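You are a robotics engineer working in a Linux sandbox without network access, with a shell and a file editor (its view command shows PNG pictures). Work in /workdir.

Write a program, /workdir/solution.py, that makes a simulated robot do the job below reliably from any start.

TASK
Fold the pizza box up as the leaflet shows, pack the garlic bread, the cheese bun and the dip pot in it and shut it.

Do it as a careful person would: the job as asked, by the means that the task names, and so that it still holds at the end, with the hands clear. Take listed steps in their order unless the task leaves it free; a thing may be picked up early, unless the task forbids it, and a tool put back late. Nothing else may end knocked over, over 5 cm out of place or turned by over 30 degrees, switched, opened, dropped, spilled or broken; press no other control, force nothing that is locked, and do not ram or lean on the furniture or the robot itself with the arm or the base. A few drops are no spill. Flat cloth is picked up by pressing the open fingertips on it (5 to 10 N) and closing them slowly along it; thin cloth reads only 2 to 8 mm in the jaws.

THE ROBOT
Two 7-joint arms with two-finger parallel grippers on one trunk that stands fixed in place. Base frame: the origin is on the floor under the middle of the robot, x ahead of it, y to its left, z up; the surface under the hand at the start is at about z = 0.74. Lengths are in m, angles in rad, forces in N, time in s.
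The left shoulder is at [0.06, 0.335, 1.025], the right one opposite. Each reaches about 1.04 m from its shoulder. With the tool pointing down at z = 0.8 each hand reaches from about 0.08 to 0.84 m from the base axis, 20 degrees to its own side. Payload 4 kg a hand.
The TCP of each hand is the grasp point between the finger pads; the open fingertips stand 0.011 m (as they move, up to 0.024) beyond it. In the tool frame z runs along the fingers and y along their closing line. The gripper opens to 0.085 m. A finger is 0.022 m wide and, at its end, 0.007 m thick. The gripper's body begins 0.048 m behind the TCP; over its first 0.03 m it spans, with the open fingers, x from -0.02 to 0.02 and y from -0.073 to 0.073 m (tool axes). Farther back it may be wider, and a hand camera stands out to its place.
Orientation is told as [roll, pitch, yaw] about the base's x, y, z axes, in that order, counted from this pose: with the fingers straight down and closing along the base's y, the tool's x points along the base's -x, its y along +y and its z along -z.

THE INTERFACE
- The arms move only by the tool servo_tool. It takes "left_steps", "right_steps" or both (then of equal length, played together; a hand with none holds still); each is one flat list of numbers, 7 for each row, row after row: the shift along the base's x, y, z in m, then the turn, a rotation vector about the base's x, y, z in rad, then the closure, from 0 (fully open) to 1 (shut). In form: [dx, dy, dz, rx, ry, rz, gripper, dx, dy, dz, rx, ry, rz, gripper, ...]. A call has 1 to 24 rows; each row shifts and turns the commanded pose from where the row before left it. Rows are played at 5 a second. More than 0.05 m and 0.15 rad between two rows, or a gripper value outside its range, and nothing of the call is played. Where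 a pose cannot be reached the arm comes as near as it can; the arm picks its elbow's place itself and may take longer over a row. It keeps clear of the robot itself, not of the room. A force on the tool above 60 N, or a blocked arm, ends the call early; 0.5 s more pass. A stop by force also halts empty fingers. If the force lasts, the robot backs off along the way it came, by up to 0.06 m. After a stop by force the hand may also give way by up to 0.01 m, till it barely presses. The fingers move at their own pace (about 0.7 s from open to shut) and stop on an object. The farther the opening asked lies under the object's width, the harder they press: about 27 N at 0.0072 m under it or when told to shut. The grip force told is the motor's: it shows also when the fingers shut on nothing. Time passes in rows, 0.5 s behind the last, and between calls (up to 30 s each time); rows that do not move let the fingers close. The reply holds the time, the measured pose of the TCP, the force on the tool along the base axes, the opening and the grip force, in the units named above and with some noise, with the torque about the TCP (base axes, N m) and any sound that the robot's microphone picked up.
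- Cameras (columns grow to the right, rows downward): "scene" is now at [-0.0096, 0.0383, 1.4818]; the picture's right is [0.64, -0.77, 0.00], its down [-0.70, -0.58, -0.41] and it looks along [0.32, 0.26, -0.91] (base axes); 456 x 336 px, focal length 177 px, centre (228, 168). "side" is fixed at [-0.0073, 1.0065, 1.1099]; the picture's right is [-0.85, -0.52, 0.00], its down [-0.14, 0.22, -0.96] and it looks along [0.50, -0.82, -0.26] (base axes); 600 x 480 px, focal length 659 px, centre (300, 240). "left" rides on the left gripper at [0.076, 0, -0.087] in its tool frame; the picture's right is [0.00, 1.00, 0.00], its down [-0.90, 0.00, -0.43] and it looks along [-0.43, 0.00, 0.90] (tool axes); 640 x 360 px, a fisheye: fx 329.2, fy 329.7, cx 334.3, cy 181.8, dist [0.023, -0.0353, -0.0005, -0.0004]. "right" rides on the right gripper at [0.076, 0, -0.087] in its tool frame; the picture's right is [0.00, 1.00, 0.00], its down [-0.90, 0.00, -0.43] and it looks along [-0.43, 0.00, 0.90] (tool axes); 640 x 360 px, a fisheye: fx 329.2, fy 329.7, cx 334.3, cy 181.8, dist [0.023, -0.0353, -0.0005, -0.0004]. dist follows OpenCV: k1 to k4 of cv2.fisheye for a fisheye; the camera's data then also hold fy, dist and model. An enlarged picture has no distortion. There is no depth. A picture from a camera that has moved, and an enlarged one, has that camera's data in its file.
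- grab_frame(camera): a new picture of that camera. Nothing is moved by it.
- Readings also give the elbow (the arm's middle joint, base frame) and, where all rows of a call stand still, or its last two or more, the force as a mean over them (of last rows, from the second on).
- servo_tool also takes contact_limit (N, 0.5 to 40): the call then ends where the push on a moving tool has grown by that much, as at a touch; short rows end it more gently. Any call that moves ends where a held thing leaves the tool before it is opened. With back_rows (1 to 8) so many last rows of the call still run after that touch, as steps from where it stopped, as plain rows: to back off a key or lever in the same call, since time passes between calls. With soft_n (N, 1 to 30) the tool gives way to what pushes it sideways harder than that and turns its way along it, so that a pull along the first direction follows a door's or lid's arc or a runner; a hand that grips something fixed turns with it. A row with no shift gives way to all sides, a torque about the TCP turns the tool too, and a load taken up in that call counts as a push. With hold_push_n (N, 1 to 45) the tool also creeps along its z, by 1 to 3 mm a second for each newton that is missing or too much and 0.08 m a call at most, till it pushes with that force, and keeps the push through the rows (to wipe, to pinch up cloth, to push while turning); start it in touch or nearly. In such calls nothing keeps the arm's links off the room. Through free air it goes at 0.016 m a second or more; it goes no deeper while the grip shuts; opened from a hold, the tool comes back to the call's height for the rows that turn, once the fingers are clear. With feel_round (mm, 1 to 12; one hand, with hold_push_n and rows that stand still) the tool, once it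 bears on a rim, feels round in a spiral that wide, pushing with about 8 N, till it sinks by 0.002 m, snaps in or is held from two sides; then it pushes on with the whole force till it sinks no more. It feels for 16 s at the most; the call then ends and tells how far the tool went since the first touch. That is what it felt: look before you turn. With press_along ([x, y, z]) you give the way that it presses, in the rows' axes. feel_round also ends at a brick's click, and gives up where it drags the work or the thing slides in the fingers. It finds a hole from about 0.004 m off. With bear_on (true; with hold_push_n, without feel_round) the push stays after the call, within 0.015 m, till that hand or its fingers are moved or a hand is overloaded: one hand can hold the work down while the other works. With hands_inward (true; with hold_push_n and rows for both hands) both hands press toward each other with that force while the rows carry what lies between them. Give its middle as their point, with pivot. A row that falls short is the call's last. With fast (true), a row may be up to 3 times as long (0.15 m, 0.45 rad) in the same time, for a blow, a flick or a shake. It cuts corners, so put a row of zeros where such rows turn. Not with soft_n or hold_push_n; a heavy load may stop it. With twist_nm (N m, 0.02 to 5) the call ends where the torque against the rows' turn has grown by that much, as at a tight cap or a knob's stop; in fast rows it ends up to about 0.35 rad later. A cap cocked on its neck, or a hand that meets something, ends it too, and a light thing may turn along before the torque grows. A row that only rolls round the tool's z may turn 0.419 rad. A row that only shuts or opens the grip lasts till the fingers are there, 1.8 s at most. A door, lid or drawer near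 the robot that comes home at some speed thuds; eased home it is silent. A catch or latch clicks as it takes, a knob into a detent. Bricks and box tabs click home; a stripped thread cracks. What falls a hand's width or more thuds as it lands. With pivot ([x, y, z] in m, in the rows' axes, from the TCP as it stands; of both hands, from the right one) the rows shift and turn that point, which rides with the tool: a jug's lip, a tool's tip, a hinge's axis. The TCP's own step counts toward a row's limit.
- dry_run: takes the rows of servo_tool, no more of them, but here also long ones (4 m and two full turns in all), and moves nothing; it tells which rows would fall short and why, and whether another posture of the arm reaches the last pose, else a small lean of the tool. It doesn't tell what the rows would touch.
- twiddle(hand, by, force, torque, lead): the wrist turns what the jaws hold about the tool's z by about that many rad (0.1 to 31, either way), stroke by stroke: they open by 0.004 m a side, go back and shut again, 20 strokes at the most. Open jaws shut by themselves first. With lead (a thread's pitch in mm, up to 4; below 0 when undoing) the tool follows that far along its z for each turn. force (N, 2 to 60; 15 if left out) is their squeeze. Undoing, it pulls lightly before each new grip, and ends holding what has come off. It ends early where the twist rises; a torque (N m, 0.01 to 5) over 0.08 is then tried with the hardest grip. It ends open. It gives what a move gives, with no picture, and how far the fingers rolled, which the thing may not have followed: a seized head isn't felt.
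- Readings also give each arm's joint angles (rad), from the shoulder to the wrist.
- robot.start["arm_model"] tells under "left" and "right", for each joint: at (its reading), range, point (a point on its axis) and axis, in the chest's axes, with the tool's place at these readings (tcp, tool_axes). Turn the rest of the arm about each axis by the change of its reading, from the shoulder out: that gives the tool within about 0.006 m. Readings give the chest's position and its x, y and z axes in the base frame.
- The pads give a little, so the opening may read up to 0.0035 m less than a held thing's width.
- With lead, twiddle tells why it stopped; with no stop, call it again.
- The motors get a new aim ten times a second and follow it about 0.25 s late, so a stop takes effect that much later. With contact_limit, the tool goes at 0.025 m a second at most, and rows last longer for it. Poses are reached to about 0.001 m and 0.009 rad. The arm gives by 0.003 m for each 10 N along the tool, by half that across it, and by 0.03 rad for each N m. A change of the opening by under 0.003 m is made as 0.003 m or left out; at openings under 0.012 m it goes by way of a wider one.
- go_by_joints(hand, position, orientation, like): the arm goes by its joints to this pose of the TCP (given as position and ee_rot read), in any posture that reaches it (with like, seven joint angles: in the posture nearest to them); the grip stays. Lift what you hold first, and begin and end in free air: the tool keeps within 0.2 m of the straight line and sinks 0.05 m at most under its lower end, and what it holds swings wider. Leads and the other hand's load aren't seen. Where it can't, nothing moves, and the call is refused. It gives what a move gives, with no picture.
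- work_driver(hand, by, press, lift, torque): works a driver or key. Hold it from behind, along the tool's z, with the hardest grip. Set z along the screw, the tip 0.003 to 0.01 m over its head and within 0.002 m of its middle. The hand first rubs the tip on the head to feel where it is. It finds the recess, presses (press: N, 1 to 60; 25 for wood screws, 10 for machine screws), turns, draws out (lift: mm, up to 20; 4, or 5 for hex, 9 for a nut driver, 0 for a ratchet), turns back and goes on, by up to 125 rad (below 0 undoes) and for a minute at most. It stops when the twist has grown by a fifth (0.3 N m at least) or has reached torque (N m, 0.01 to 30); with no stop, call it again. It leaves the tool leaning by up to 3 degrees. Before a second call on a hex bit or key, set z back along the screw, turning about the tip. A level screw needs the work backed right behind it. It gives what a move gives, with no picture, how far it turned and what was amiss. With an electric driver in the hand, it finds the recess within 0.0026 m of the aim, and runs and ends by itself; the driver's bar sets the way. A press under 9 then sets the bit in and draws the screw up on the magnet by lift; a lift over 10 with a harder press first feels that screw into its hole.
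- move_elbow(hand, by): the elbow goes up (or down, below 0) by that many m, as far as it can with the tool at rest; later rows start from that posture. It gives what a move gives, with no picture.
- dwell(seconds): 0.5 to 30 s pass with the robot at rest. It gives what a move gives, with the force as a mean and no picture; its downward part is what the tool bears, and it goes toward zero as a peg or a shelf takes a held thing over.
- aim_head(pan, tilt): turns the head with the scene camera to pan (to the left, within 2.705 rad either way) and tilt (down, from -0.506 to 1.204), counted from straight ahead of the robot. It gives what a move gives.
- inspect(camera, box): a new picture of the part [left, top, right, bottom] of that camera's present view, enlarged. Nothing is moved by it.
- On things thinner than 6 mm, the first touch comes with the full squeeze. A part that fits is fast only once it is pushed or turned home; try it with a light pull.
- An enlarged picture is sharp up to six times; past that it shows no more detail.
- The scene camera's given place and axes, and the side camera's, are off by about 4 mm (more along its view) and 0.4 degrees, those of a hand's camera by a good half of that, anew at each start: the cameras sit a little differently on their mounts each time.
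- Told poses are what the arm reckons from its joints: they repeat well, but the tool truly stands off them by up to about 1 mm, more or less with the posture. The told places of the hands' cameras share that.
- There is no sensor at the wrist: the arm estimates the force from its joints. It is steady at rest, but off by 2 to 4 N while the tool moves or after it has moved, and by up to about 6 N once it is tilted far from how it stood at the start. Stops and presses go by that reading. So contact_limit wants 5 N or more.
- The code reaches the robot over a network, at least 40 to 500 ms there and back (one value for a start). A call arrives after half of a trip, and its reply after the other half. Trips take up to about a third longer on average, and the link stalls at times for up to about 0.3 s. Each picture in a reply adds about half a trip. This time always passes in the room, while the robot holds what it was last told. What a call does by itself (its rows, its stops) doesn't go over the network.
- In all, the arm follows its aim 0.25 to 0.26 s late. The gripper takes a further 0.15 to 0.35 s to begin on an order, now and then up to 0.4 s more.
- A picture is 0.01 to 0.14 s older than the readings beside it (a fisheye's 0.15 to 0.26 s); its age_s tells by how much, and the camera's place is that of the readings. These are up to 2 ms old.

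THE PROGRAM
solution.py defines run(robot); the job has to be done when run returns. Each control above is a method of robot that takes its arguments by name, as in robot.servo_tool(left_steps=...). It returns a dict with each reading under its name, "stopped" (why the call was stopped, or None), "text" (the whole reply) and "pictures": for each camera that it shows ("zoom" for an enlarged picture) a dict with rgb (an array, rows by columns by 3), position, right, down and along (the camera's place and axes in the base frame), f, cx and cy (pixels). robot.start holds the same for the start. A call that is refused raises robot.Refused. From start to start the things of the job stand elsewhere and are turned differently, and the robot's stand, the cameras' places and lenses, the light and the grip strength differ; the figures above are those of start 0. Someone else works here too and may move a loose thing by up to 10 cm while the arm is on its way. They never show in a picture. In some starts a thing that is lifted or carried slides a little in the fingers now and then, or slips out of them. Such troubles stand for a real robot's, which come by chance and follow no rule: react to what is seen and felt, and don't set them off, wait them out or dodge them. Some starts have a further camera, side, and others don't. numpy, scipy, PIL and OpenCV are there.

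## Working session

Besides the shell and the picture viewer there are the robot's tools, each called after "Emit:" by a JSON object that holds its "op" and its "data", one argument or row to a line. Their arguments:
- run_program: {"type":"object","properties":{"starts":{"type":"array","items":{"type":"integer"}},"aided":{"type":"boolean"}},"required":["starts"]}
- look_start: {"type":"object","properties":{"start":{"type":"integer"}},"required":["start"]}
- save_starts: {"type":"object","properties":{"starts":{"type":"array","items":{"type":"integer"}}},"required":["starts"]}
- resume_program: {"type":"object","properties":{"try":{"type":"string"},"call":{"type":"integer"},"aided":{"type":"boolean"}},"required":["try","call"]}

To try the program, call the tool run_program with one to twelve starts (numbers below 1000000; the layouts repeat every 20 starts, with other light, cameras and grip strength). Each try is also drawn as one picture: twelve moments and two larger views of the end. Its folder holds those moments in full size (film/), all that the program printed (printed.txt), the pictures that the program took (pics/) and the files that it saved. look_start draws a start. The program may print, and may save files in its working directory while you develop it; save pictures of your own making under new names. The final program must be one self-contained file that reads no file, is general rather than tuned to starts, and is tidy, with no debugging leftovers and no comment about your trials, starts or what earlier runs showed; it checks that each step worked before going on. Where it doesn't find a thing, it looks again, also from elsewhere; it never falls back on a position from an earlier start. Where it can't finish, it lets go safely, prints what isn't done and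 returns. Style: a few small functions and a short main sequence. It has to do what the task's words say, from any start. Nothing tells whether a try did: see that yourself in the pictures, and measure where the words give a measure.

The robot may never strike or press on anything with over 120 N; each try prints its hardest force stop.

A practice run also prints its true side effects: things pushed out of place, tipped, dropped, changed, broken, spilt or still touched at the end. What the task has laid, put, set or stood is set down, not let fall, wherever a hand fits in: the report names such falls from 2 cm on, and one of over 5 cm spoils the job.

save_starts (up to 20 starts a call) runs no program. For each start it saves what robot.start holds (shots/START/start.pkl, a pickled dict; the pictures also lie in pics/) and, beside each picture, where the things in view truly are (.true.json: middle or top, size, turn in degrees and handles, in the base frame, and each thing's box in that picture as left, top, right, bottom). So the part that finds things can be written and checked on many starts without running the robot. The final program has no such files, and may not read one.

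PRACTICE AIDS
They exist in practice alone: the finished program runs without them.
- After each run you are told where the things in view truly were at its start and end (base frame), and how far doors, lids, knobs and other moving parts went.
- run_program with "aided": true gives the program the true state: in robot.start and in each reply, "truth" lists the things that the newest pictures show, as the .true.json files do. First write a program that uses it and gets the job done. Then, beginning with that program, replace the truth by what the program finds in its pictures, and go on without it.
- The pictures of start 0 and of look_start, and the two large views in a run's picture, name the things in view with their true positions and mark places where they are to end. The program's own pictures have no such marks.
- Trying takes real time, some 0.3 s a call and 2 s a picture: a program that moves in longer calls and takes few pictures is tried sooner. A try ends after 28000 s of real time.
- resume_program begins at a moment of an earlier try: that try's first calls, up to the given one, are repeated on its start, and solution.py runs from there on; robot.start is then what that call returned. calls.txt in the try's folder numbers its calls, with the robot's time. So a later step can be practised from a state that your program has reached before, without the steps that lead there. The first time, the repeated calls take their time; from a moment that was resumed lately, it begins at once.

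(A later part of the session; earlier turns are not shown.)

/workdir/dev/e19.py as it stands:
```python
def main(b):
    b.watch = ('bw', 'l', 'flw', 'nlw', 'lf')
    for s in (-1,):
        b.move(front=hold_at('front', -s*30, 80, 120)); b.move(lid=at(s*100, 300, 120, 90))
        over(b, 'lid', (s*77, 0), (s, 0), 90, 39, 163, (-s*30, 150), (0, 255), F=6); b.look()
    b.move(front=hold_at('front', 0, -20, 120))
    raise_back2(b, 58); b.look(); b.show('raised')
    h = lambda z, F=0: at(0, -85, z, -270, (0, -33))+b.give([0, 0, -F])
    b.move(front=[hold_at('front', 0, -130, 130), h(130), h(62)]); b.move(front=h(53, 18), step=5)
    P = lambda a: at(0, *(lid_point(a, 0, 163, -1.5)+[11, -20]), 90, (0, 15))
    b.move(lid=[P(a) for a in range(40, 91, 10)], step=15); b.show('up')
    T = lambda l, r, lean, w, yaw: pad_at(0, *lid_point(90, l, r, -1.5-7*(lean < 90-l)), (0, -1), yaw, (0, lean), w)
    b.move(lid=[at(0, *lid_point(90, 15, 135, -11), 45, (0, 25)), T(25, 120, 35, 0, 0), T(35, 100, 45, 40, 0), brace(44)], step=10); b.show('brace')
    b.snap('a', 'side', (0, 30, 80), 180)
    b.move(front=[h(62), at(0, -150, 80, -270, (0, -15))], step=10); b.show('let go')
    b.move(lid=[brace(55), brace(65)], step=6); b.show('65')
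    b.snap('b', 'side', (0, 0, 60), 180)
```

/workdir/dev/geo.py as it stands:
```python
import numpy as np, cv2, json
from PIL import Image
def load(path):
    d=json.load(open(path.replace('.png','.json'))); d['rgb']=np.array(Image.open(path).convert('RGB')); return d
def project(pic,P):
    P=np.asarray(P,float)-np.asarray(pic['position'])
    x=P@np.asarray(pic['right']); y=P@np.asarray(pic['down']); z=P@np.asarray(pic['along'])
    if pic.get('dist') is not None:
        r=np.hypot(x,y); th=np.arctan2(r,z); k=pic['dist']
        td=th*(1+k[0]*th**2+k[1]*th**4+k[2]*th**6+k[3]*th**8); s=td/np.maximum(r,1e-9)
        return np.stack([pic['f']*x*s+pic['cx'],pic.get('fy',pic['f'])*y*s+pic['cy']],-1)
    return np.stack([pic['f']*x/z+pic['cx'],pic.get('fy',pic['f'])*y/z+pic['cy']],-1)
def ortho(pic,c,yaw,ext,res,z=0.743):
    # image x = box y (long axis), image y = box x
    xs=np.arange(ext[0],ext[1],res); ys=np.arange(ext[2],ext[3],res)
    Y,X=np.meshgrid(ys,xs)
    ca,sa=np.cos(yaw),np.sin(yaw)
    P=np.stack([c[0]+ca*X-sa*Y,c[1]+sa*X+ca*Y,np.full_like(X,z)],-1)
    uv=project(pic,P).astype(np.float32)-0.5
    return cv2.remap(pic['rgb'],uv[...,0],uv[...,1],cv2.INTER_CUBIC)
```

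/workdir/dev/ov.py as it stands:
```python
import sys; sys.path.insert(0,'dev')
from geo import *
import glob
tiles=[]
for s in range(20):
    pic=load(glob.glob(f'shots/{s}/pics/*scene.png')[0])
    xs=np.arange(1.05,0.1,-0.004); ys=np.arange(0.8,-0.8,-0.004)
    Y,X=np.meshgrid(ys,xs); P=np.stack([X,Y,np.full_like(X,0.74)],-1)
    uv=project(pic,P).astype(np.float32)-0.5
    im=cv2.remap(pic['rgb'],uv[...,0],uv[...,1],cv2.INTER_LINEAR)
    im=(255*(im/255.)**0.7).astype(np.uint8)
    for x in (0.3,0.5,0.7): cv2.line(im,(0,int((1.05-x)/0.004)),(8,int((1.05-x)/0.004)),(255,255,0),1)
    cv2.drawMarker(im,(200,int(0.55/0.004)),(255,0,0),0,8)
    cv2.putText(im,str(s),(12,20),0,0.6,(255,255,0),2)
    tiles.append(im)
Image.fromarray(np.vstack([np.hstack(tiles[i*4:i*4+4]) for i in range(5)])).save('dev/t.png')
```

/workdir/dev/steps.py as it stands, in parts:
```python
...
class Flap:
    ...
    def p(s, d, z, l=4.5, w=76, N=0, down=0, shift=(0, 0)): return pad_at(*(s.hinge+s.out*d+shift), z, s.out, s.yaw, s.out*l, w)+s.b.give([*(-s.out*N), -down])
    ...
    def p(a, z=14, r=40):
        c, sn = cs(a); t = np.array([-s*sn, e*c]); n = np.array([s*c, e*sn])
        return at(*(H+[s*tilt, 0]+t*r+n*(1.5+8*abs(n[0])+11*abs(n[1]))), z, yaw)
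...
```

View /workdir/dev/t.png

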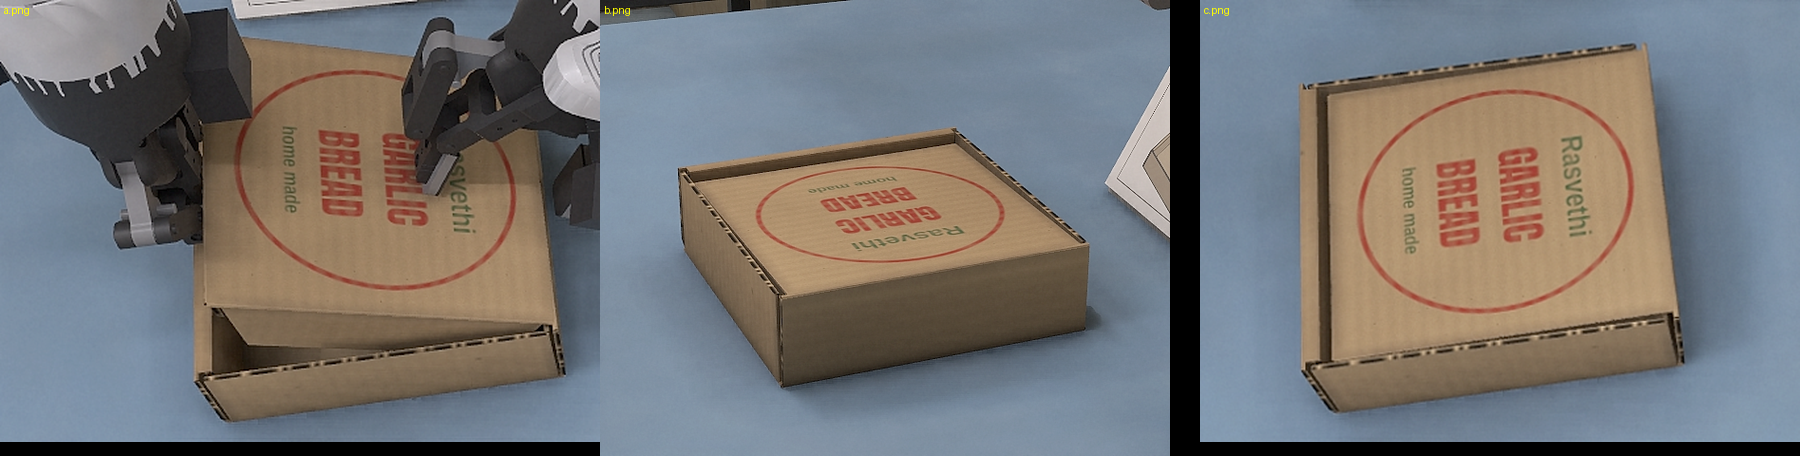

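```bash
cd /workdir
python3 - <<'EOF'
import json,glob,pickle,numpy as np
for s in range(20):
    T={}
    for f in glob.glob(f'shots/{s}/pics/*.true.json'):
        d=json.load(open(f)); 
        for t in (d if isinstance(d,list) else d.get('things',d)): T[t['name']]=t
    if s==0: print(T['dip pot'],T['cheese bun'],T['garlic bread'],T['pizza box'],sep='\n'); print(list(T))
    st=pickle.load(open(f'shots/{s}/start.pkl','rb')); p=st['pictures']['scene']
    g=lambda n:(f"({T[n]['centre'][0]:.2f},{T[n]['centre'][1]:+.2f},{T[n]['yaw']:+4.0f})" if n in T else '-')
    print(s,g('pizza box'),g('garlic bread'),g('cheese bun'),g('dip pot'),[round(x*1000) for n in('garlic bread','cheese bun','dip pot') if n in T for x in T[n]['size']],'f',round(p['f']),p['rgb'].shape[:2],'L',np.round(st['left_position'],2),'R',np.round(st['right_position'],2), 'side' in st['pictures'])
EOF
python3 -c "
from PIL import Image; import glob
for f in glob.glob('/workdir/runs/053_start8/*.png'): print(f, Image.open(f).size)"; ls runs/053_start8 runs/053_start8/pics | head -40
```

```text
{'name': 'dip pot', 'centre': [0.306, -0.038, 0.753], 'size': [0.05, 0.05, 0.027], 'yaw': 166.0, 'tilt': 0, 'foot_top_z': [0.74, 0.767]}
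{'name': 'cheese bun', 'centre': [0.244, 0.143, 0.753], 'size': [0.054, 0.054, 0.026], 'yaw': -46.0, 'tilt': 0, 'foot_top_z': [0.74, 0.766], 'box': [23, -101, 77, -36]}
{'name': 'garlic bread', 'centre': [0.289, 0.276, 0.751], 'size': [0.118, 0.042, 0.022], 'yaw': -94.0, 'tilt': 0, 'foot_top_z': [0.74, 0.762], 'box': [50, -121, 167, -32]}
{'name': 'pizza box', 'centre': [0.465, 0.181, 0.741], 'size': [0.163, 0.173, 0.003], 'yaw': -19.0, 'tilt': 0, 'foot_top_z': [0.74, 0.743], 'box': [2, -36, 132, 160]}
['pizza box', 'garlic bread', 'pizza box inside', 'cheese bun', 'dip pot', 'pizza box lid flap', 'pizza box left lid wing', 'pizza box lid', 'pizza box right lid wing', 'pizza box inner wall', 'pizza box wall top', 'pizza box front wall', 'pizza box left front ear', 'pizza box back wall', 'pizza box left back ear', 'pizza box right front ear']
0 (0.47,+0.18, -19) (0.29,+0.28, -94) (0.24,+0.14, -46) (0.31,-0.04,+166) [118, 42, 22, 54, 54, 26, 50, 50, 27] f 177 (336, 456) L [0.53 0.53 0.98] R [ 0.37 -0.03  1.04] True
1 (0.67,-0.01,-178) (0.49,+0.18, +25) (0.43,+0.07,-160) (0.45,-0.15, -94) [118, 42, 22, 54, 54, 26, 50, 50, 27] f 228 (336, 456) L [0.48 0.25 1.06] R [ 0.49 -0.24  1.05] True
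2 (0.63,-0.05,+168) (0.47,+0.12, -92) (0.43,-0.02,+141) (0.43,-0.16, +55) [118, 42, 22, 54, 54, 26, 50, 50, 27] f 232 (336, 456) L [0.51 0.19 1.05] R [ 0.5  -0.2   1.04] True
3 (0.48,-0.04,-161) (0.40,+0.21, -82) (0.29,-0.09, +84) (0.32,-0.18, +63) [118, 42, 22, 54, 54, 26, 50, 50, 27] f 208 (336, 456) L [0.44 0.12 1.04] R [ 0.47 -0.26  1.  ] True
4 (0.57,+0.15, +28) (0.37,+0.18, -73) (0.47,-0.10, +22) (0.41,-0.25, -47) [118, 42, 22, 54, 54, 26, 50, 50, 27] f 209 (336, 456) L [0.49 0.23 1.03] R [ 0.5  -0.2   0.99] True
5 (0.66,-0.05,-180) (0.47,+0.17, +45) (0.46,-0.12, +86) (0.43,-0.32, -31) [118, 42, 22, 54, 54, 26, 50, 50, 27] f 212 (336, 456) L [0.44 0.13 1.05] R [ 0.56 -0.36  1.  ] True
6 (0.50,+0.04,-172) (0.41,+0.32, +70) (0.32,+0.01, +13) (0.35,-0.17, -59) [118, 42, 22, 54, 54, 26, 50, 50, 27] f 170 (336, 456) L [0.49 0.23 1.01] R [ 0.45 -0.11  1.05] True
7 (0.53,-0.07,+178) (0.35,+0.13, -99) (0.34,-0.09,-100) (0.34,-0.17, +42) [118, 42, 22, 54, 54, 26, 50, 50, 27] f 232 (336, 456) L [0.43 0.16 1.08] R [ 0.47 -0.27  1.07] True
8 (0.46,+0.09,-174) (0.24,+0.09, -81) (0.25,-0.04, +25) (0.23,-0.18, +29) [118, 42, 22, 54, 54, 26, 50, 50, 27] f 205 (336, 456) L [0.5 0.2 1. ] R [ 0.5  -0.22  1.04] True
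9 (0.59,-0.08,-170) (0.44,+0.13, -83) (0.42,-0.04,+175) (0.44,-0.25,+177) [118, 42, 22, 54, 54, 26, 50, 50, 27] f 172 (336, 456) L [0.45 0.09 1.06] R [ 0.49 -0.23  1.01] True
10 (0.63,-0.08,  -8) (0.45,-0.06,-124) (0.45,-0.19,-156) (0.44,-0.27, +24) [118, 42, 22, 54, 54, 26, 50, 50, 27] f 196 (336, 456) L [0.46 0.06 1.  ] R [ 0.48 -0.41  1.06] True
11 (0.58,-0.09,+168) (0.42,+0.07,-105) (0.40,-0.24, +57) (0.40,-0.07, +47) [118, 42, 22, 54, 54, 26, 50, 50, 27] f 230 (336, 456) L [0.44 0.13 1.07] R [ 0.46 -0.3   1.03] True
12 (0.46,+0.02,  -4) (0.31,+0.18, -97) (0.38,-0.26,+124) (0.28,-0.02,+155) [118, 42, 22, 54, 54, 26, 50, 50, 27] f 197 (336, 456) L [0.52 0.17 1.  ] R [ 0.48 -0.25  1.04] True
13 (0.60,-0.12,+164) (0.47,+0.14, -71) (0.43,+0.00,+141) (0.40,-0.16,-101) [118, 42, 22, 54, 54, 26, 50, 50, 27] f 195 (336, 456) L [0.52 0.15 1.03] R [ 0.42 -0.19  1.08] True
14 (0.51,-0.01,+160) (0.34,+0.13, -73) (0.29,-0.09, -69) (0.28,-0.31,+108) [118, 42, 22, 54, 54, 26, 50, 50, 27] f 188 (336, 456) L [0.52 0.16 1.01] R [ 0.46 -0.28  1.07] True
15 (0.55,+0.01,+163) (0.35,+0.24, -91) (0.35,+0.07, -39) (0.34,-0.16,+104) [118, 42, 22, 54, 54, 26, 50, 50, 27] f 226 (336, 456) L [0.47 0.27 1.07] R [ 0.51 -0.19  1.04] True
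16 (0.42,-0.13,+165) (0.32,+0.12,+102) (0.24,-0.11, -23) (0.21,-0.24,+104) [118, 42, 22, 54, 54, 26, 50, 50, 27] f 221 (336, 456) L [0.46 0.05 0.98] R [ 0.51 -0.42  1.07] True
17 (0.59,+0.14,+164) (0.42,+0.23,-102) (0.38,+0.11, -54) (0.33,-0.06, -36) [118, 42, 22, 54, 54, 26, 50, 50, 27] f 206 (336, 456) L [0.53 0.34 1.01] R [ 0.37 -0.04  1.03] True
18 (0.55,-0.12,-179) (0.41,+0.06,-112) (0.38,-0.30, -94) (0.38,-0.22,+103) [118, 42, 22, 54, 54, 26, 50, 50, 27] f 184 (336, 456) L [0.38 0.   1.02] R [ 0.45 -0.41  1.08] True
19 (0.52,+0.17,+177) (0.32,+0.34, +79) (0.33,+0.03, -69) (0.33,-0.16,-161) [118, 42, 22, 54, 54, 26, 50, 50, 27] f 231 (336, 456) L [0.54 0.48 0.98] R [ 0.38 -0.02  1.05] True
/workdir/runs/053_start8/a.png (456, 336)
/workdir/runs/053_start8/c.png (456, 336)
/workdir/runs/053_start8/film.png (1280, 1000)
/workdir/runs/053_start8/b.png (600, 480)
runs/053_start8:
a.png
aims.pkl
b.png
c.png
calls.txt
comp.pkl
film
film.png
pics
printed.txt
solution.py

runs/053_start8/pics:
294_zoom.json
294_zoom.png
305_scene.json
305_scene.png
306_zoom.json
306_zoom.png
321_side.json
321_side.png
322_zoom.json
322_zoom.png
323_zoom.json
323_zoom.png
```

```bash
cd /workdir; python3 dev/ov.py; python3 - <<'EOF'
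import pickle,numpy as np
st=pickle.load(open('shots/8/start.pkl','rb'))
print(st.keys()); print(st['arm_model']['left']); print(st['text'][-600:] if 'text' in st else '')
print({k:v for k,v in st['pictures']['left'].items() if k!='rgb'})
EOF
```

```text
dict_keys(['stopped', 'text', 'clock', 'left_position', 'left_ee_rot', 'left_contact_force', 'left_moment', 'left_opening', 'left_grasp_force', 'left_joint angles', 'left_elbow', 'right_position', 'right_ee_rot', 'right_contact_force', 'right_moment', 'right_opening', 'right_grasp_force', 'right_joint angles', 'right_elbow', 'chest position', 'chest axes', 'head pan, tilt', 'pictures', 'arm_model'])
{'at': [-0.18117, 0.503, -0.72344, 1.4872, 0.33982, 1.27898, 2.56284], 'range': [[-3.05433, 3.05433], [-2.19911, 2.19911], [-3.05433, 3.05433], [0.03491, 2.53073], [-3.05433, 3.05433], [-2.04204, 2.04204], [-3.05433, 3.05433]], 'point': [[0.06, 0.33, -0.1284], [0.059, 0.3353, 0.0], [0.1576, 0.3598, 0.1843], [0.2546, 0.3727, 0.3707], [0.419, 0.2582, 0.3129], [0.5039, 0.2026, 0.2825], [0.5039, 0.2024, 0.1151]], 'axis': [[0.0, 0.0, -1.0], [-0.1801, 0.9837, 0.0], [0.4741, 0.0868, 0.8762], [0.4355, 0.8418, -0.3191], [0.8021, -0.5237, -0.287], [0.5468, 0.8373, 0.0003], [0.0008, -0.0002, -1.0]], 'slides': [False, False, False, False, False, False, False], 'tcp': [0.504, 0.2024, -0.027], 'tool_axes': [[-1.0, -0.0003, -0.0008], [-0.0003, 1.0, -0.0002], [0.0008, -0.0002, -1.0]]}
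.0, 0.0, 0.0]
left_opening: 0.0853
left_grasp_force: 0.1
left_joint angles: [-0.182, 0.503, -0.723, 1.487, 0.34, 1.279, 2.562]
left_elbow: [0.254, 0.373, 1.3949]
right_position: [0.4977, -0.2182, 1.0396]
right_ee_rot: [0.002, 0.0, 0.0]
right_contact_force: [0.0, 0.0, 0.0]
right_moment: [0.0, 0.0, 0.0]
right_opening: 0.0853
right_grasp_force: 0.0
right_joint angles: [-0.394, 0.565, -1.094, 1.421, 0.501, 1.452, 2.449]
right_elbow: [0.2609, -0.423, 1.3829]
chest position: [-0.0001, -0.0, 1.0248]
chest axes: [[1.0, 0.0004, 0.0], [-0.0004, 1.0, 0.0], [0.0, 0.0, 1.0]]
head pan, tilt: [-0.086, 1.126]
{'position': array([0.4287, 0.2031, 1.0842]), 'right': array([-2.5e-03,  1.0e+00,  2.0e-04]), 'down': array([0.9026, 0.0022, 0.4305]), 'along': array([ 0.4305,  0.0012, -0.9026]), 'f': 329.2, 'cx': 334.3, 'cy': 181.8, 'fy': 329.7, 'dist': array([ 0.023 , -0.0353, -0.0005, -0.0004]), 'model': 'fisheye', 'age_s': 0.218}
```

View /workdir/dev/t.png

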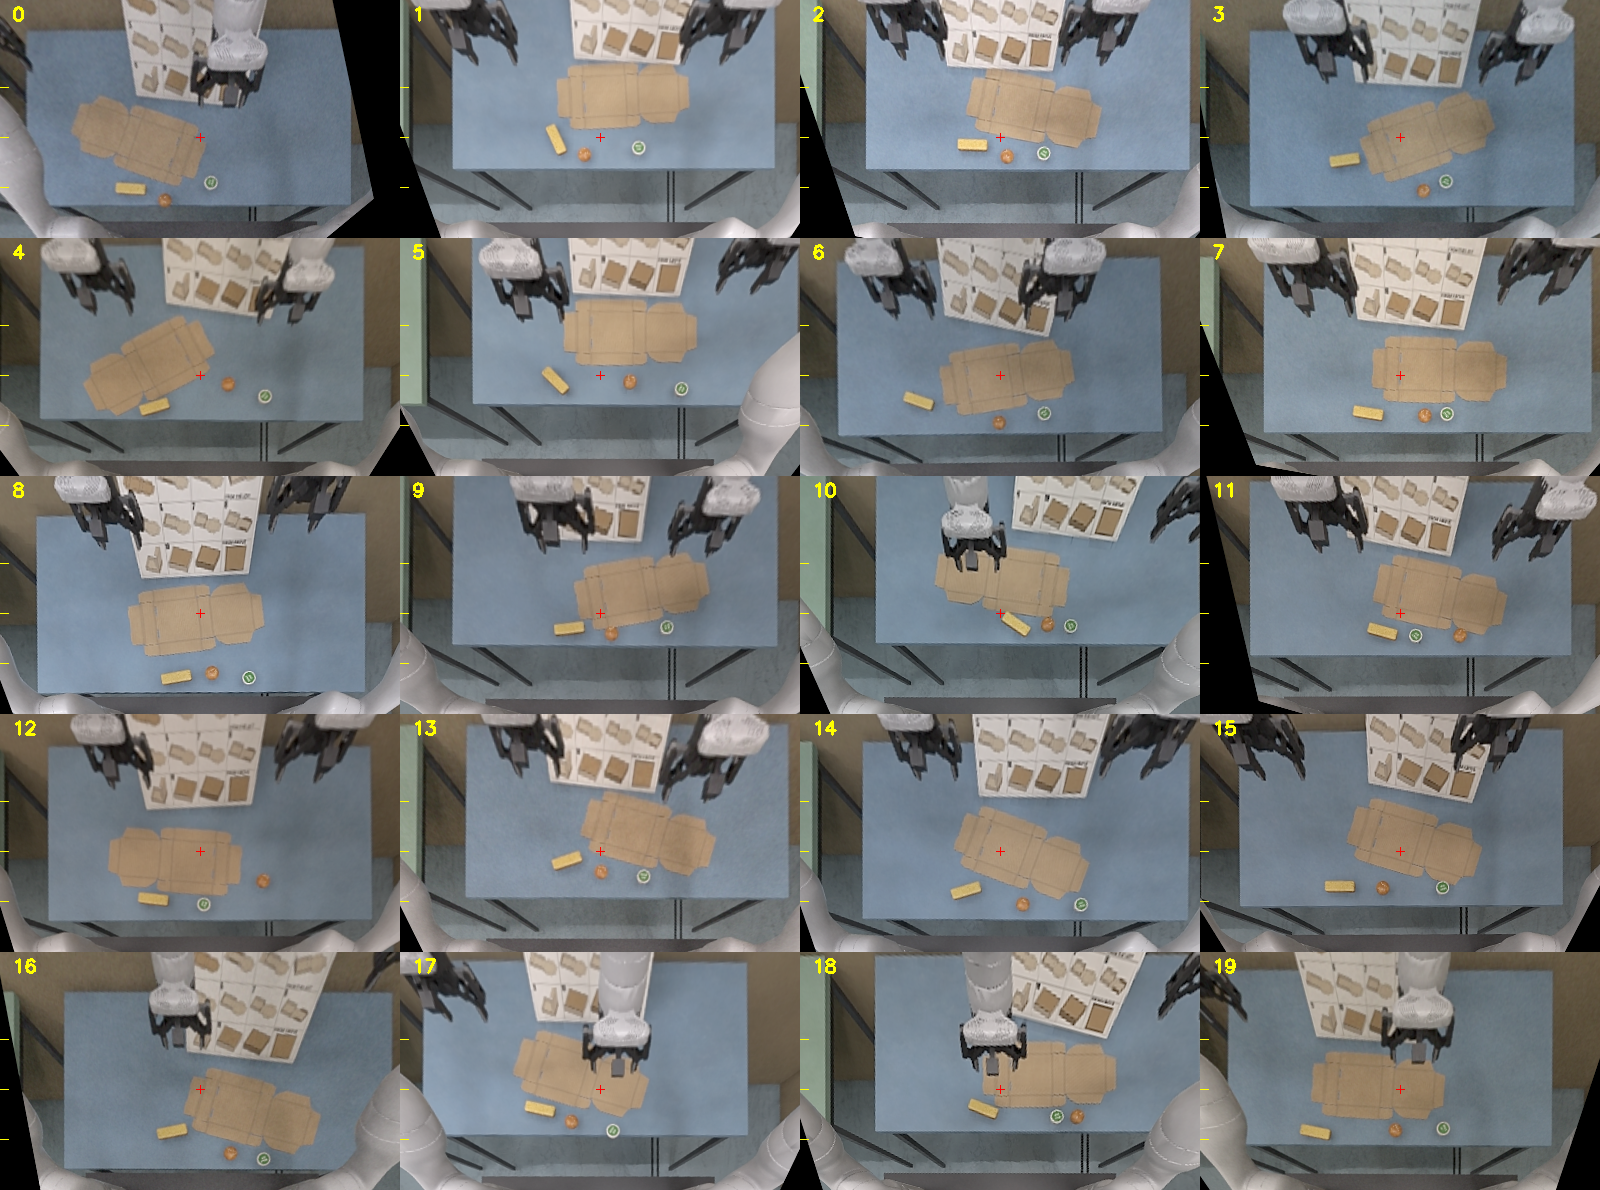

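```bash
cd /workdir; sed -n 1,60p runs/048_start8/printed.txt | cut -c1-220 | tail -32; echo; cut -c1-260 runs/049_start8/printed.txt | head -12; ls runs/048_start8/film; python3 - <<'EOF'
import pickle
a=pickle.load(open('/workdir/runs/049_start8/aims.pkl','rb'))
for n in sorted(a):
    if n>=236:
        aim,w,T=a[n]; print(n,{h:aim[h][0].round() for h in aim},T['dip pot']['centre'],T['dip pot']['tilt'])
EOF
```

```text
garlic bread [-228.2   17.8   11. ] -96.17287542183874
  ask 43 open 0.0432 grip 0.1
  ask 42 open 0.0423 grip 0.1
  ask 41 open 0.0416 grip 0.6
  ask 40 open 0.0384 grip 1.4
  ask 39 open 0.0369 grip 3.7
  F [ 0.6  0.6 -1.4] 3.2 [0.235, 0.094, 0.832]
#216 down F[-0.3 48.3 11.1] F[ 1  2 -1] o36 box[ 0.  -0.2] -0.1d t0 bw=37
#218 up F[ -1.   48.4 110.3] F[-1  1 -1] o50 box[-0.1 -0.2] -0.0d t0 bw=37
cheese bun [-218.   157.4   13. ] 0
  ask 55 open 0.0552 grip 0.1
  ask 54 open 0.0545 grip 0.0
  ask 53 open 0.0536 grip 0.5
  ask 52 open 0.0524 grip 0.6
  ask 51 open 0.0496 grip 1.4
   ! 228 stopped in row 8 (left hand): the held thing left the tool; the commanded pose is now the measured one
  ask 50 open 0.0508 grip 0.2
  ask 49 open 0.0492 grip 1.3
  F [-0.9  0.  -1.9] 1.5 [0.254, -0.045, 0.835]
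#234 down F[-36.4 -24.9  11.8] F[ 1  3 -1] o49 box[ 0.  -0.2] -0.1d t0 bw=37
#236 up F[-35.8 -25.4 110.7] F[ 1  1 -3] o62 box[ 0.  -0.2] -0.1d t0 bw=37
dip pot [-248.9  296.1   13. ] 0
  ask 51 open 0.0532 grip 1.0
  ask 50 open 0.05 grip 0.0
  ask 49 open 0.0488 grip 0.0
  ask 48 open 0.048 grip 0.0
  ask 47 open 0.0467 grip 0.0
  ask 46 open 0.046 grip 0.0
  ask 45 open 0.0448 grip 0.1
  F [ 0.7  0.4 -6.1] 0.0 [0.238, -0.241, 0.761]
#251 down F[ 34.9 -24.8  12.5] F[ 0  1 -1] o45 box[ 5.7 -4.7] 2.1d t0 bw=36
#253 up F[ 35.2 -25.5 111.3] F[ 1  1 -1] o58 box[ 5.7 -4.7] 2.1d t0 bw=36

   ! 241 right hand out of reach, approached as far as the arm can: row 3 (row 3: joint 4 at its end (1 is at the shoulder); short by 0.014 m and 0.0 rad)
#241 ABORT L[-246.2  293.9   24.6] F[0 1 4] o71 F[  -0.3 -199.8  150.8] F[-2  2  0] o0 box[0. 0.] 0.0d t0 bw=37
TROUBLE move
00_411s.png
01_434s.png
02_434s.png
03_458s.png
04_458s.png
05_483s.png
06_483s.png
07_510s.png
08_510s.png
09_527s.png
10_527s.png
11_527s.png
236 {'left': array([426., 146., 868.]), 'right': array([ 482., -257.,  964.])} [0.229, -0.185, 0.753] 0
237 {'left': array([426., 146., 868.]), 'right': array([ 482., -257.,  964.])} [0.229, -0.185, 0.753] 0
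238 {'left': array([453., 323., 914.]), 'right': array([ 482., -257.,  964.])} [0.229, -0.185, 0.753] 0
239 {'left': array([453., 323., 914.]), 'right': array([ 229., -185.,  956.])} [0.229, -0.185, 0.753] 0
240 {'left': array([453., 323., 914.]), 'right': array([ 229., -185.,  806.])} [0.229, -0.185, 0.753] 0
241 {'left': array([453., 323., 914.]), 'right': array([ 229., -185.,  765.])} [0.241, -0.24, 0.753] 0
```

```bash
cd /workdir; for r in 033 034 035 036 037 038 039; do echo "=== $r $(tail -1 runs/${r}_start8/solution.py)"; sed -n '/^def main/,$p' runs/${r}_start8/solution.py | grep -v "snap(\|^RESUME\|b.watch" | cut -c1-200; done 2>/dev/null | head -120
```

```text
=== 033 RESUME=('032_start8',69)
def main(b):
    b.move(front=at(0, -200, 120, 0), lid=hold_at('lid', 0, 60, 120))
    Flap(b, 'front', (0, -135.5), (0, -1), 0, 51.5, (0, 40)).lift(16, False)
    f = Flap(b, 'front', (0, -86.6), (0, -1), 0, 100.4, (0, 40))
    p, h, go, arc, L = f.p, f.h, f.go, f.arc, f.L
    Q = lambda a, r, l, N=0: p(r*cs(a)[0], 1.5+r*cs(a)[1], l, 76, N)
    go(Q(1, 104, 25), h(0))
    for a, r, l in ((1, 94, 25), (15, 88, 28), (30, 86, 30), (45, 84, 25), (60, 82, 20), (75, 80, 15), (90, 80, 10), (100, 80, 5)):
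        go(Q(a, r, l), h(3), step=6); b.show(f'a{a}', ['front'])
=== 034 RESUME=('033_start8',82)
def main(b):
    f = Flap(b, 'front', (0, -86.6), (0, -1), 0, 100.4, (0, 40))
    p, h, go, arc, L = f.p, f.h, f.go, f.arc, f.L
    Q = lambda a, r, l, w: p(r*cs(a)[0], 1.5+r*cs(a)[1], l, w)
    go([Q(75, 80, 20, 45), Q(90, 80, 20, 30), Q(103, 80, 20, 30)], h(3), step=6); b.call('dwell', seconds=3); b.show('up', ['front'])
    b.move(front=[Q(80, 80, 20, 30), Q(60, 85, 20, 30), Q(45, 100, 20, 30), Q(45, 150, 20, 30)], step=10); b.show('rel', ['front'])
    I = lambda y, z, l=15, w=45: pad_at(0, y, z, (0, 1), 0, (0, -l), w)
    h = lambda z, F: hold_at('lid', 0, 62, z)+b.give([0, 0, -F])
    b.move(lid=[hold_at('lid', 0, 40, 15), h(15, 0)], front=[I(-180, 110, 25), I(-170, 60, 25)], step=15); b.move(lid=h(7, 22), step=5)
    for y, z, l in ((-140, 66, 25), (-115, 78, 25), (-92, 84, 28), (-75, 84, 30), (-62, 76, 35), (-54, 65, 38)):
        b.move(front=I(y, z, l), step=8); b.show(f'{y},{z}', ['front'])
    for a in (95, 85, 75, 60, 45, 30, 15, 0):
        c, s = cs(a); y = -80.5+30*s+1.5*c; z = 50-30*c+1.5*s
        l = a*0.42
        b.move(front=[I(y, z, l, (y+89)/cs(l)[0])+b.give([0, 0, -8*s])]*3, step=5, turn=3); b.show(f'a{a}', ['front'])
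    b.move(front=[at(0, -83.3, 20, 0, w=5)]*4); b.show('pinch', ['front'])
    b.move(front=[at(0, -83.3, 20, 0, w=30)]*4); b.show('open', ['front'])
    b.move(front=at(0, -83.3, 100, 0, w=30), step=15); b.move(lid=h(100, 0), step=15); b.show('up', ['front'])
=== 035 RESUME=('034_start8',99)
def main(b):
    I = lambda y, z, l=15, w=45: pad_at(0, y, z, (0, 1), 0, (0, -l), w)
    h = lambda z, F: hold_at('lid', 0, 62, z)+b.give([0, 0, -F])
    for a in (60, 45, 30, 15, 0):
        c, s = cs(a); y = -80.5+30*s+1.5*c; z = 50-30*c+1.5*s
        l = a*0.42
        b.move(front=[I(y, z, l, (y+89)/cs(l)[0])+b.give([0, 0, -8*s])]*3, step=5, turn=3); b.show(f'a{a}', ['front'])
    b.move(front=[at(0, -83.3, 20, 0, w=5)]*4); b.show('pinch', ['front'])
    b.move(front=[at(0, -83.3, 20, 0, w=30)]*4); b.show('open', ['front'])
    b.move(front=at(0, -83.3, 100, 0, w=30), step=15); b.move(lid=h(100, 0), step=15); b.show('up', ['front'])
=== 036 RESUME=('035_start8',107)
def main(b):
    O = lambda z, l, w, lx=0: pad_at(0, -89, z, (0, -1), 0, (lx, -l), w)
    for l, w in ((14, 20), (18, 14), (10, 12), (16, 10), (5, 8), (12, 6), (0, 5)):
        b.move(front=[O(15, l, w)]*3, step=5, turn=3); b.show(f'l{l} w{w}', ['front'])
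    for lx in (8, -8, 8, -8, 0):
        b.move(front=[O(15, 3, 5, lx)]*2, step=5, turn=3); b.show(f'lx{lx}', ['front'])
=== 037 RESUME=('036_start8',115)
def main(b):
    O = lambda z, w: at(0, -83.3, z, 0, w=w)
    for z, w in ((20, 12), (20, 16), (20, 24), (70, 24)):
        b.move(front=[O(z, w)]*4, step=15); b.show(f'w{w}', ['front'])
    for F in (0, 8, 16, 25):
        b.move(front=[at(0, -83.3, 52, 90)+b.give([0, 0, -F])]*3 if F else at(0, -83.3, 70, 90), step=5); b.show(f'F{F}', ['front'])
    b.move(front=at(0, -150, 100, 90)); b.show('up')
=== 038 RESUME=('037_start8',120)
def main(b):
    b.show('start')
    b.move(front=at(0, -83.3, 70, -90))
    for F in (0, 8, 16, 25):
        b.move(front=[at(0, -83.3, 52, -90)+b.give([0, 0, -F])]*3, step=5); b.show(f'F{F}', ['front'])
    b.move(front=at(0, -150, 100, -90)); b.show('up')
=== 039 RESUME=('038_start8',127)
def main(b):
    b.move(lid=[hold_at('lid', 0, 62, 15), hold_at('lid', 0, 62, 110)], step=15); b.look()
    for s in (1, -1):
        ear(b, 'lid', s, 1, 152, (0, -45), 90, 0); b.look()
    for s in (-1, 1):
        b.move(lid=at(s*100, 350, 120, 90), front=hold_at('front', -s*44, 200, 120))
        f = Flap(b, 'lid', (s*77, 230), (s, 0), 90, 39, (-s*44, 230), (0, 20)); f.lift()
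        f.go([f.face(a) for a in (75, 90, 105, 120)], f.h(3, 25), step=8)
        f.go([f.face(a, 0) for a in (105, 90, 70, 50)]+[raised(f.face(50, 0), 90)], f.h(0, 20), step=15)
        b.move(front=[f.h(0, 0), f.h(0, 0, 90)]); b.show('half', []); b.look()
        over(b, 'lid', (s*77, 0), (s, 0), 90, 39, 150, (-s*30, 165), (0, 255), F=3); b.look()
    b.move(lid=at(0, 350, 120, 0), front=hold_at('front', 0, 190, 120))
    f = Flap(b, 'lid', (0, 297.8), (0, 1), 0, 39, (0, 180)); f.lift()
    f.go([f.face(a) for a in (75, 90, 105, 120)], f.h(3, 25), step=8)
    f.go([f.face(a, 0) for a in (105, 90, 70, 50)]+[raised(f.face(50, 0), 90)], f.h(0, 20), step=15)
    b.move(front=[f.h(0, 0), f.h(0, 0, 90)]); b.show('half', []); b.look()
    over(b, 'lid', (0, 297.8), (0, 1), 90, 39, 165, (0, 160), F=3, half=11); b.look()
```

```bash
cd /workdir; for r in 033 034 035 036 037 038; do echo "=== $r"; sed -E 's/L\[[^]]*\] F\[[^]]*\] o[0-9]+ //; s/ffe=[0-9]+ //; s/nfe=[0-9]+ //' runs/${r}_start8/printed.txt | cut -c1-130; done | head -120
```

```text
=== 033
#74 push F[  -2.5 -148.8    3. ] F[  1 -11  -1] o78 box[ 0.1 -1. ] 0.1d t0 fs=90 ns=87
#75 top F[  -2.4 -137.2   35.1] F[  1 -11   3] o78 box[ 0.3 -1. ] 0.1d t0 fs=90 iw=16 ns=87 wt=25
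#76 rel box[ 0.3 -1. ] 0.1d t0 fs=90 fw=1 iw=3 ns=87 wt=9
#78 a1 F[  -2.9 -148.5   19.4] F[-2 -3  0] o77 box[ 0.5 -1.2] 0.1d t0 fs=90 fw=1 iw=3 ns=87 wt=9
#79 a15 F[  -2.3 -139.7   42.7] F[-1 -5  1] o77 box[ 0.5 -1.4] 0.1d t0 fs=90 fw=8 iw=9 ns=87 wt=18
#80 a30 F[  -2.6 -128.4   64.1] F[ 0 -2  0] o76 box[ 0.5 -1.8] 0.1d t0 fs=90 fw=19 iw=12 ns=87 wt=21
#81 a45 F[  -3.  -111.7   77.7] F[-1 -4 -1] o76 box[ 0.6 -1.7] 0.3d t0 fs=90 fw=34 iw=11 ns=87 wt=20
#82 a60 F[ -3.1 -91.5  86.8] F[-1 -2  0] o76 box[ 0.7 -1.9] 0.2d t0 fs=90 fw=50 iw=10 ns=87 wt=19
#83 a75 F[ -2.7 -70.7  89.7] F[ 0 -2  0] o76 box[ 0.7 -1.9] 0.2d t0 fs=90 fw=67 iw=9 ns=87 wt=17
#84 a90 F[ -3.3 -51.3  89.1] F[ 1 -5  1] o76 box[ 0.7 -1.9] 0.2d t0 fs=90 fw=81 iw=8 ns=87 wt=16
#85 a100 F[ -1.6 -44.9  88.6] F[ -3 -22  11] o75 box[ 0.7 -1.9] 0.2d t0 fs=90 fw=86 iw=7 ns=87 wt=15
=== 034
#85 up F[ -2.7 -55.2  84.5] F[ 1 -4 -1] o30 box[ 0.1 -0.8] 0.2d t0 fs=90 fw=91 iw=10 ns=87 wt=21
#86 rel F[  -1.6 -177.9  112.6] F[0 0 0] o30 box[ 0.2 -1.2] 0.2d t0 fs=90 fw=49 iw=4 ns=87 wt=10
#89 -140,66 F[  -2.6 -160.6   57.3] F[ 1 -1 -2] o45 box[ 0.  -1.4] 0.1d t0 fs=90 fw=56 iw=4 ns=87 wt=10
#90 -115,78 F[  -2.2 -135.9   68.9] F[ 0 -1 -2] o45 box[ 0.  -1.8] 0.1d t0 fs=90 fw=72 iw=4 ns=87 wt=10
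#91 -92,84 F[  -1.8 -112.7   73.7] F[2 0 0] o44 box[ 0.2 -1.8] 0.2d t0 fs=90 fw=85 iw=4 ns=87 wt=12
#92 -75,84 F[ -2.  -95.   73.6] F[ 1 -2 -1] o45 box[ 0.2 -1.8] 0.2d t0 fs=90 fw=90 iw=8 ns=87 wt=17
#93 -62,76 F[ -1.9 -81.5  64.7] F[-2 -1  2] o45 box[ 0.2 -1.8] 0.2d t0 fs=90 fw=91 iw=14 ns=87 wt=30
#94 -54,65 F[ -1.7 -72.3  52.9] F[-2 -2  4] o45 box[ 0.2 -1.8] 0.2d t0 fs=90 fw=91 iw=14 ns=87 wt=51
#95 a95 F[ -2.  -69.9  35.4] F[1 0 6] o50 box[ 0.2 -1.8] 0.2d t0 fs=90 fw=90 iw=14 ns=89 wt=76
#96 a85 F[ -3.  -70.2  32.3] F[1 1 5] o47 box[ 0.2 -2. ] 0.3d t0 fs=90 fw=90 iw=14 ns=89 wt=85
#99 a75 F[ -3.6 -70.6  28.8] F[0 1 3] o44 box[ 0.2 -2.2] 0.2d t0 fs=90 fw=90 iw=13 ns=90 wt=94
   ! 100 stopped in row 5 (left hand): the held thing left the tool; the commanded pose is now the measured one
#100 ABORT F[ -4.2 -71.2  26.9] F[ 1 -1  5] o40 box[-0.2 -2.2] 0.1d t0 fs=90 fw=90 iw=17 ns=90 wt=98
TROUBLE move
=== 035
   ! 101 stopped in row 5 (left hand): the held thing left the tool; the commanded pose is now the measured one
#102 a60 F[ -3.1 -71.6  23.8] F[-1  2  6] o40 box[ 0.3 -0.6] -0.1d t0 fs=90 fw=90 iw=23 ns=90 wt=98
#103 a45 F[ -2.1 -73.8  21. ] F[-1  3  4] o34 box[ 0.9 -1. ] -0.1d t0 fs=90 fw=90 iw=36 ns=90 wt=98
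   ! 106 stopped in row 5 (left hand): the held thing left the tool; the commanded pose is now the measured one
#107 a30 F[ -0.4 -77.   19.9] F[ 0  1 -1] o25 box[ 1.4 -1.7] -0.3d t0 fs=90 fw=90 iw=53 ns=90 wt=97
#108 a15 F[ -0.4 -80.   19.7] F[0 1 0] o21 box[ 1.9 -2.7] -0.3d t0 fs=90 fw=90 iw=60 ns=90 wt=97
#110 a0 F[  0.1 -82.3  21.9] F[0 2 1] o20 box[ 2.5 -3.7] -0.3d t1 fs=90 fw=89 iw=62 ns=90 wt=97
#111 pinch F[  0.1 -82.3  21.9] F[0 1 1] o20 box[ 2.5 -3.7] -0.3d t1 fs=90 fw=89 iw=64 ns=90 wt=96
#113 open F[  0.3 -83.   20.6] F[1 2 1] o30 box[ 2.6 -5.9] -0.2d t0 fs=90 fw=88 iw=53 ns=90 wt=95
#115 up F[ -0.1 -83.1 100.3] F[ 2  2 -1] o30 box[  2.3 -11.9] -0.2d t0 fs=90 fw=52 iw=34 ns=87 wt=57
=== 036
#109 l14 w20 F[ -0.1 -79.7  18.4] F[-1  2  2] o21 box[ 2.6 -2.4] -0.1d t0 fw=90 iw=60 wt=97
#110 l18 w14 F[  0.4 -82.   18.6] F[0 2 1] o19 box[ 2.6 -3.4] -0.1d t0 fw=89 iw=70 wt=91
#111 l10 w12 F[  0.4 -82.7  19.9] F[0 1 6] o19 box[ 2.9 -3.8] -0.3d t0 fw=89 iw=72 wt=90
#112 l16 w10 F[  0.7 -84.   20.2] F[-1  2  8] o16 box[ 2.7 -3.6] -0.5d t0 fw=89 iw=87 wt=80
#113 l5 w8 F[  0.7 -84.2  19.8] F[-2  1  8] o16 box[ 2.6 -3.8] -0.5d t0 fw=89 iw=88 wt=79
#114 l12 w6 F[  0.8 -85.8  19.7] F[0 3 8] o14 box[ 2.9 -4.3] -0.3d t1 fw=89 iw=102 wt=71
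#115 l0 w5 F[  0.9 -86.5  18.8] F[0 1 7] o9 box[ 3.1 -3.3] -0.3d t0 fw=90 iw=108 wt=72
#116 lx8 F[  0.1 -86.7  18.1] F[0 2 5] o10 box[ 3.5 -3.5] -0.1d t1 fw=90 iw=107 wt=73
#117 lx-8 F[  0.8 -87.6  16.6] F[5 1 3] o10 box[ 2.  -4.3] 0.3d t0 fw=90 iw=106 wt=74
#118 lx8 F[ -0.7 -87.7  16.3] F[-1  3  1] o10 box[ 3.4 -4.6] 0.2d t1 fw=90 iw=106 wt=75
#119 lx-8 F[  0.2 -87.6  16. ] F[4 3 3] o10 box[ 1.9 -4.6] 0.3d t1 fw=90 iw=104 wt=75
#120 lx0 F[  0.2 -87.6  16.8] F[-2  0  0] o10 box[ 2.2 -4.8] 0.5d t2 fw=90 iw=104 wt=76
=== 037
#117 w12 F[ -0.8 -83.6  20.2] F[1 1 0] o12 box[ 1.2 -0.4] -0.2d t0 fw=90 iw=103 wt=76
#118 w16 F[ -0.8 -83.6  20.2] F[1 1 0] o16 box[ 1.2 -0.4] -0.2d t0 fw=90 iw=102 wt=77
#119 w24 F[ -0.8 -83.6  20.6] F[1 1 0] o24 box[ 1.2 -0.4] -0.2d t0 fw=90 iw=101 wt=78
#120 w24 F[ -0.4 -83.4  70.2] F[0 1 0] o24 box[ 1.2 -0.4] -0.2d t0 fw=90 iw=101 wt=78
   ! 123 left hand out of reach, approached as far as the arm can: row 12 (row 12: joint 6, 7 at its end (1 is at the shoulder); s
#123 ABORT F[ -2.5 -83.1  70.6] F[ 1  2 -1] o0 box[ 1.3 -0.6] -0.1d t0 fw=90 iw=101 wt=78
TROUBLE move
=== 038
#121 start F[ -2.  -82.9  70. ] F[ 0  1 -1] o24 box[0. 0.] 0.0d t0 fw=90 iw=101 wt=78
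#123 F0 F[ -0.9 -83.1  52. ] F[ 0  2 -1] o0 box[ 0.  -0.2] 0.1d t0 fw=90 iw=101 wt=78
   ! 124 heard: click, click
#124 F8 F[ -0.4 -83.   51.4] F[1 2 6] o0 box[ 0.  -0.2] 0.1d t0 fw=90 iw=98 wt=81
#125 F16 F[ -0.7 -81.9  50.6] F[ 1  2 15] o0 box[ 0.  -0.2] 0.1d t0 fw=90 iw=94 wt=85
#126 F25 F[ -0.6 -81.8  50.1] F[ 2  2 25] o0 box[ 0.  -0.2] 0.1d t0 fw=90 iw=90 wt=89
#127 up F[  -1.  -149.6  100.7] F[ 2  2 -2] o0 box[-2.3 -4.9] 0.6d t0 fw=89 iw=90 wt=90
```

```bash
cd /workdir; cat dev/geom_avg.py; ls dev/*.png dev/*.np* 2>/dev/null; ls pics | head; for d in runs/00[2-9]*; do echo $d $(ls $d/pics 2>/dev/null | grep png | tr '\n' ' ' | cut -c1-150); done
```

```text
import json, numpy as np, collections
acc=collections.defaultdict(list)
for s in range(20):
    T={}
    for c in ['scene','right','left','side']:
        for t in json.load(open(f'shots/{s}/pics/000_{c}.true.json'))['things']: T[t['name']]=t
    if 'pizza box lid flap' not in T or 'pizza box inner wall' not in T: continue
    a=np.array(T['pizza box lid flap']['handles'][0][:2]); b=np.array(T['pizza box inner wall']['handles'][0][:2])
    ey=(a-b)/np.linalg.norm(a-b); ex=np.array([ey[1],-ey[0]]); c=np.array(T['pizza box']['centre'][:2])
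    for n,t in T.items():
        if not n.startswith('pizza box'): continue
        for k in ('centre','pivot','top'):
            if k in t: p=np.array(t[k][:2])-c; acc[n,k].append([p@ex,p@ey])
        if 'handles' in t: p=np.array(t['handles'][0][:2])-c; acc[n,'handle'].append([p@ex,p@ey])
for k in sorted(acc): print(k,len(acc[k]),np.round(np.mean(acc[k],0)*1000,1),np.round(np.std(acc[k],0)*1000,1))
dev/scenes.png
dev/t.png
dev/t2.png
runs/002_start5 000_left.png 000_right.png 000_scene.png 000_side.png 001_zoom.png 002_zoom.png
runs/003_start5 000_left.png 000_right.png 000_scene.png 000_side.png 001_zoom.png 002_zoom.png 003_zoom.png 004_zoom.png 007_left.png 008_zoom.png 009_zoom.png 010_z
runs/004_start12 000_left.png 000_right.png 000_scene.png 000_side.png
runs/005_start12 000_left.png 000_right.png 000_scene.png 000_side.png 021_zoom.png 022_zoom.png 039_zoom.png
runs/006_start12 000_left.png 000_right.png 000_scene.png 000_side.png 013_zoom.png 025_zoom.png
runs/007_start12 000_left.png 000_right.png 000_scene.png 000_side.png 011_zoom.png 013_zoom.png 016_zoom.png
runs/008_start12 000_left.png 000_right.png 000_scene.png 000_side.png 011_zoom.png 013_zoom.png 017_zoom.png
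runs/009_start12 000_left.png 000_right.png 000_scene.png 000_side.png 011_zoom.png 019_zoom.png 024_zoom.png
```

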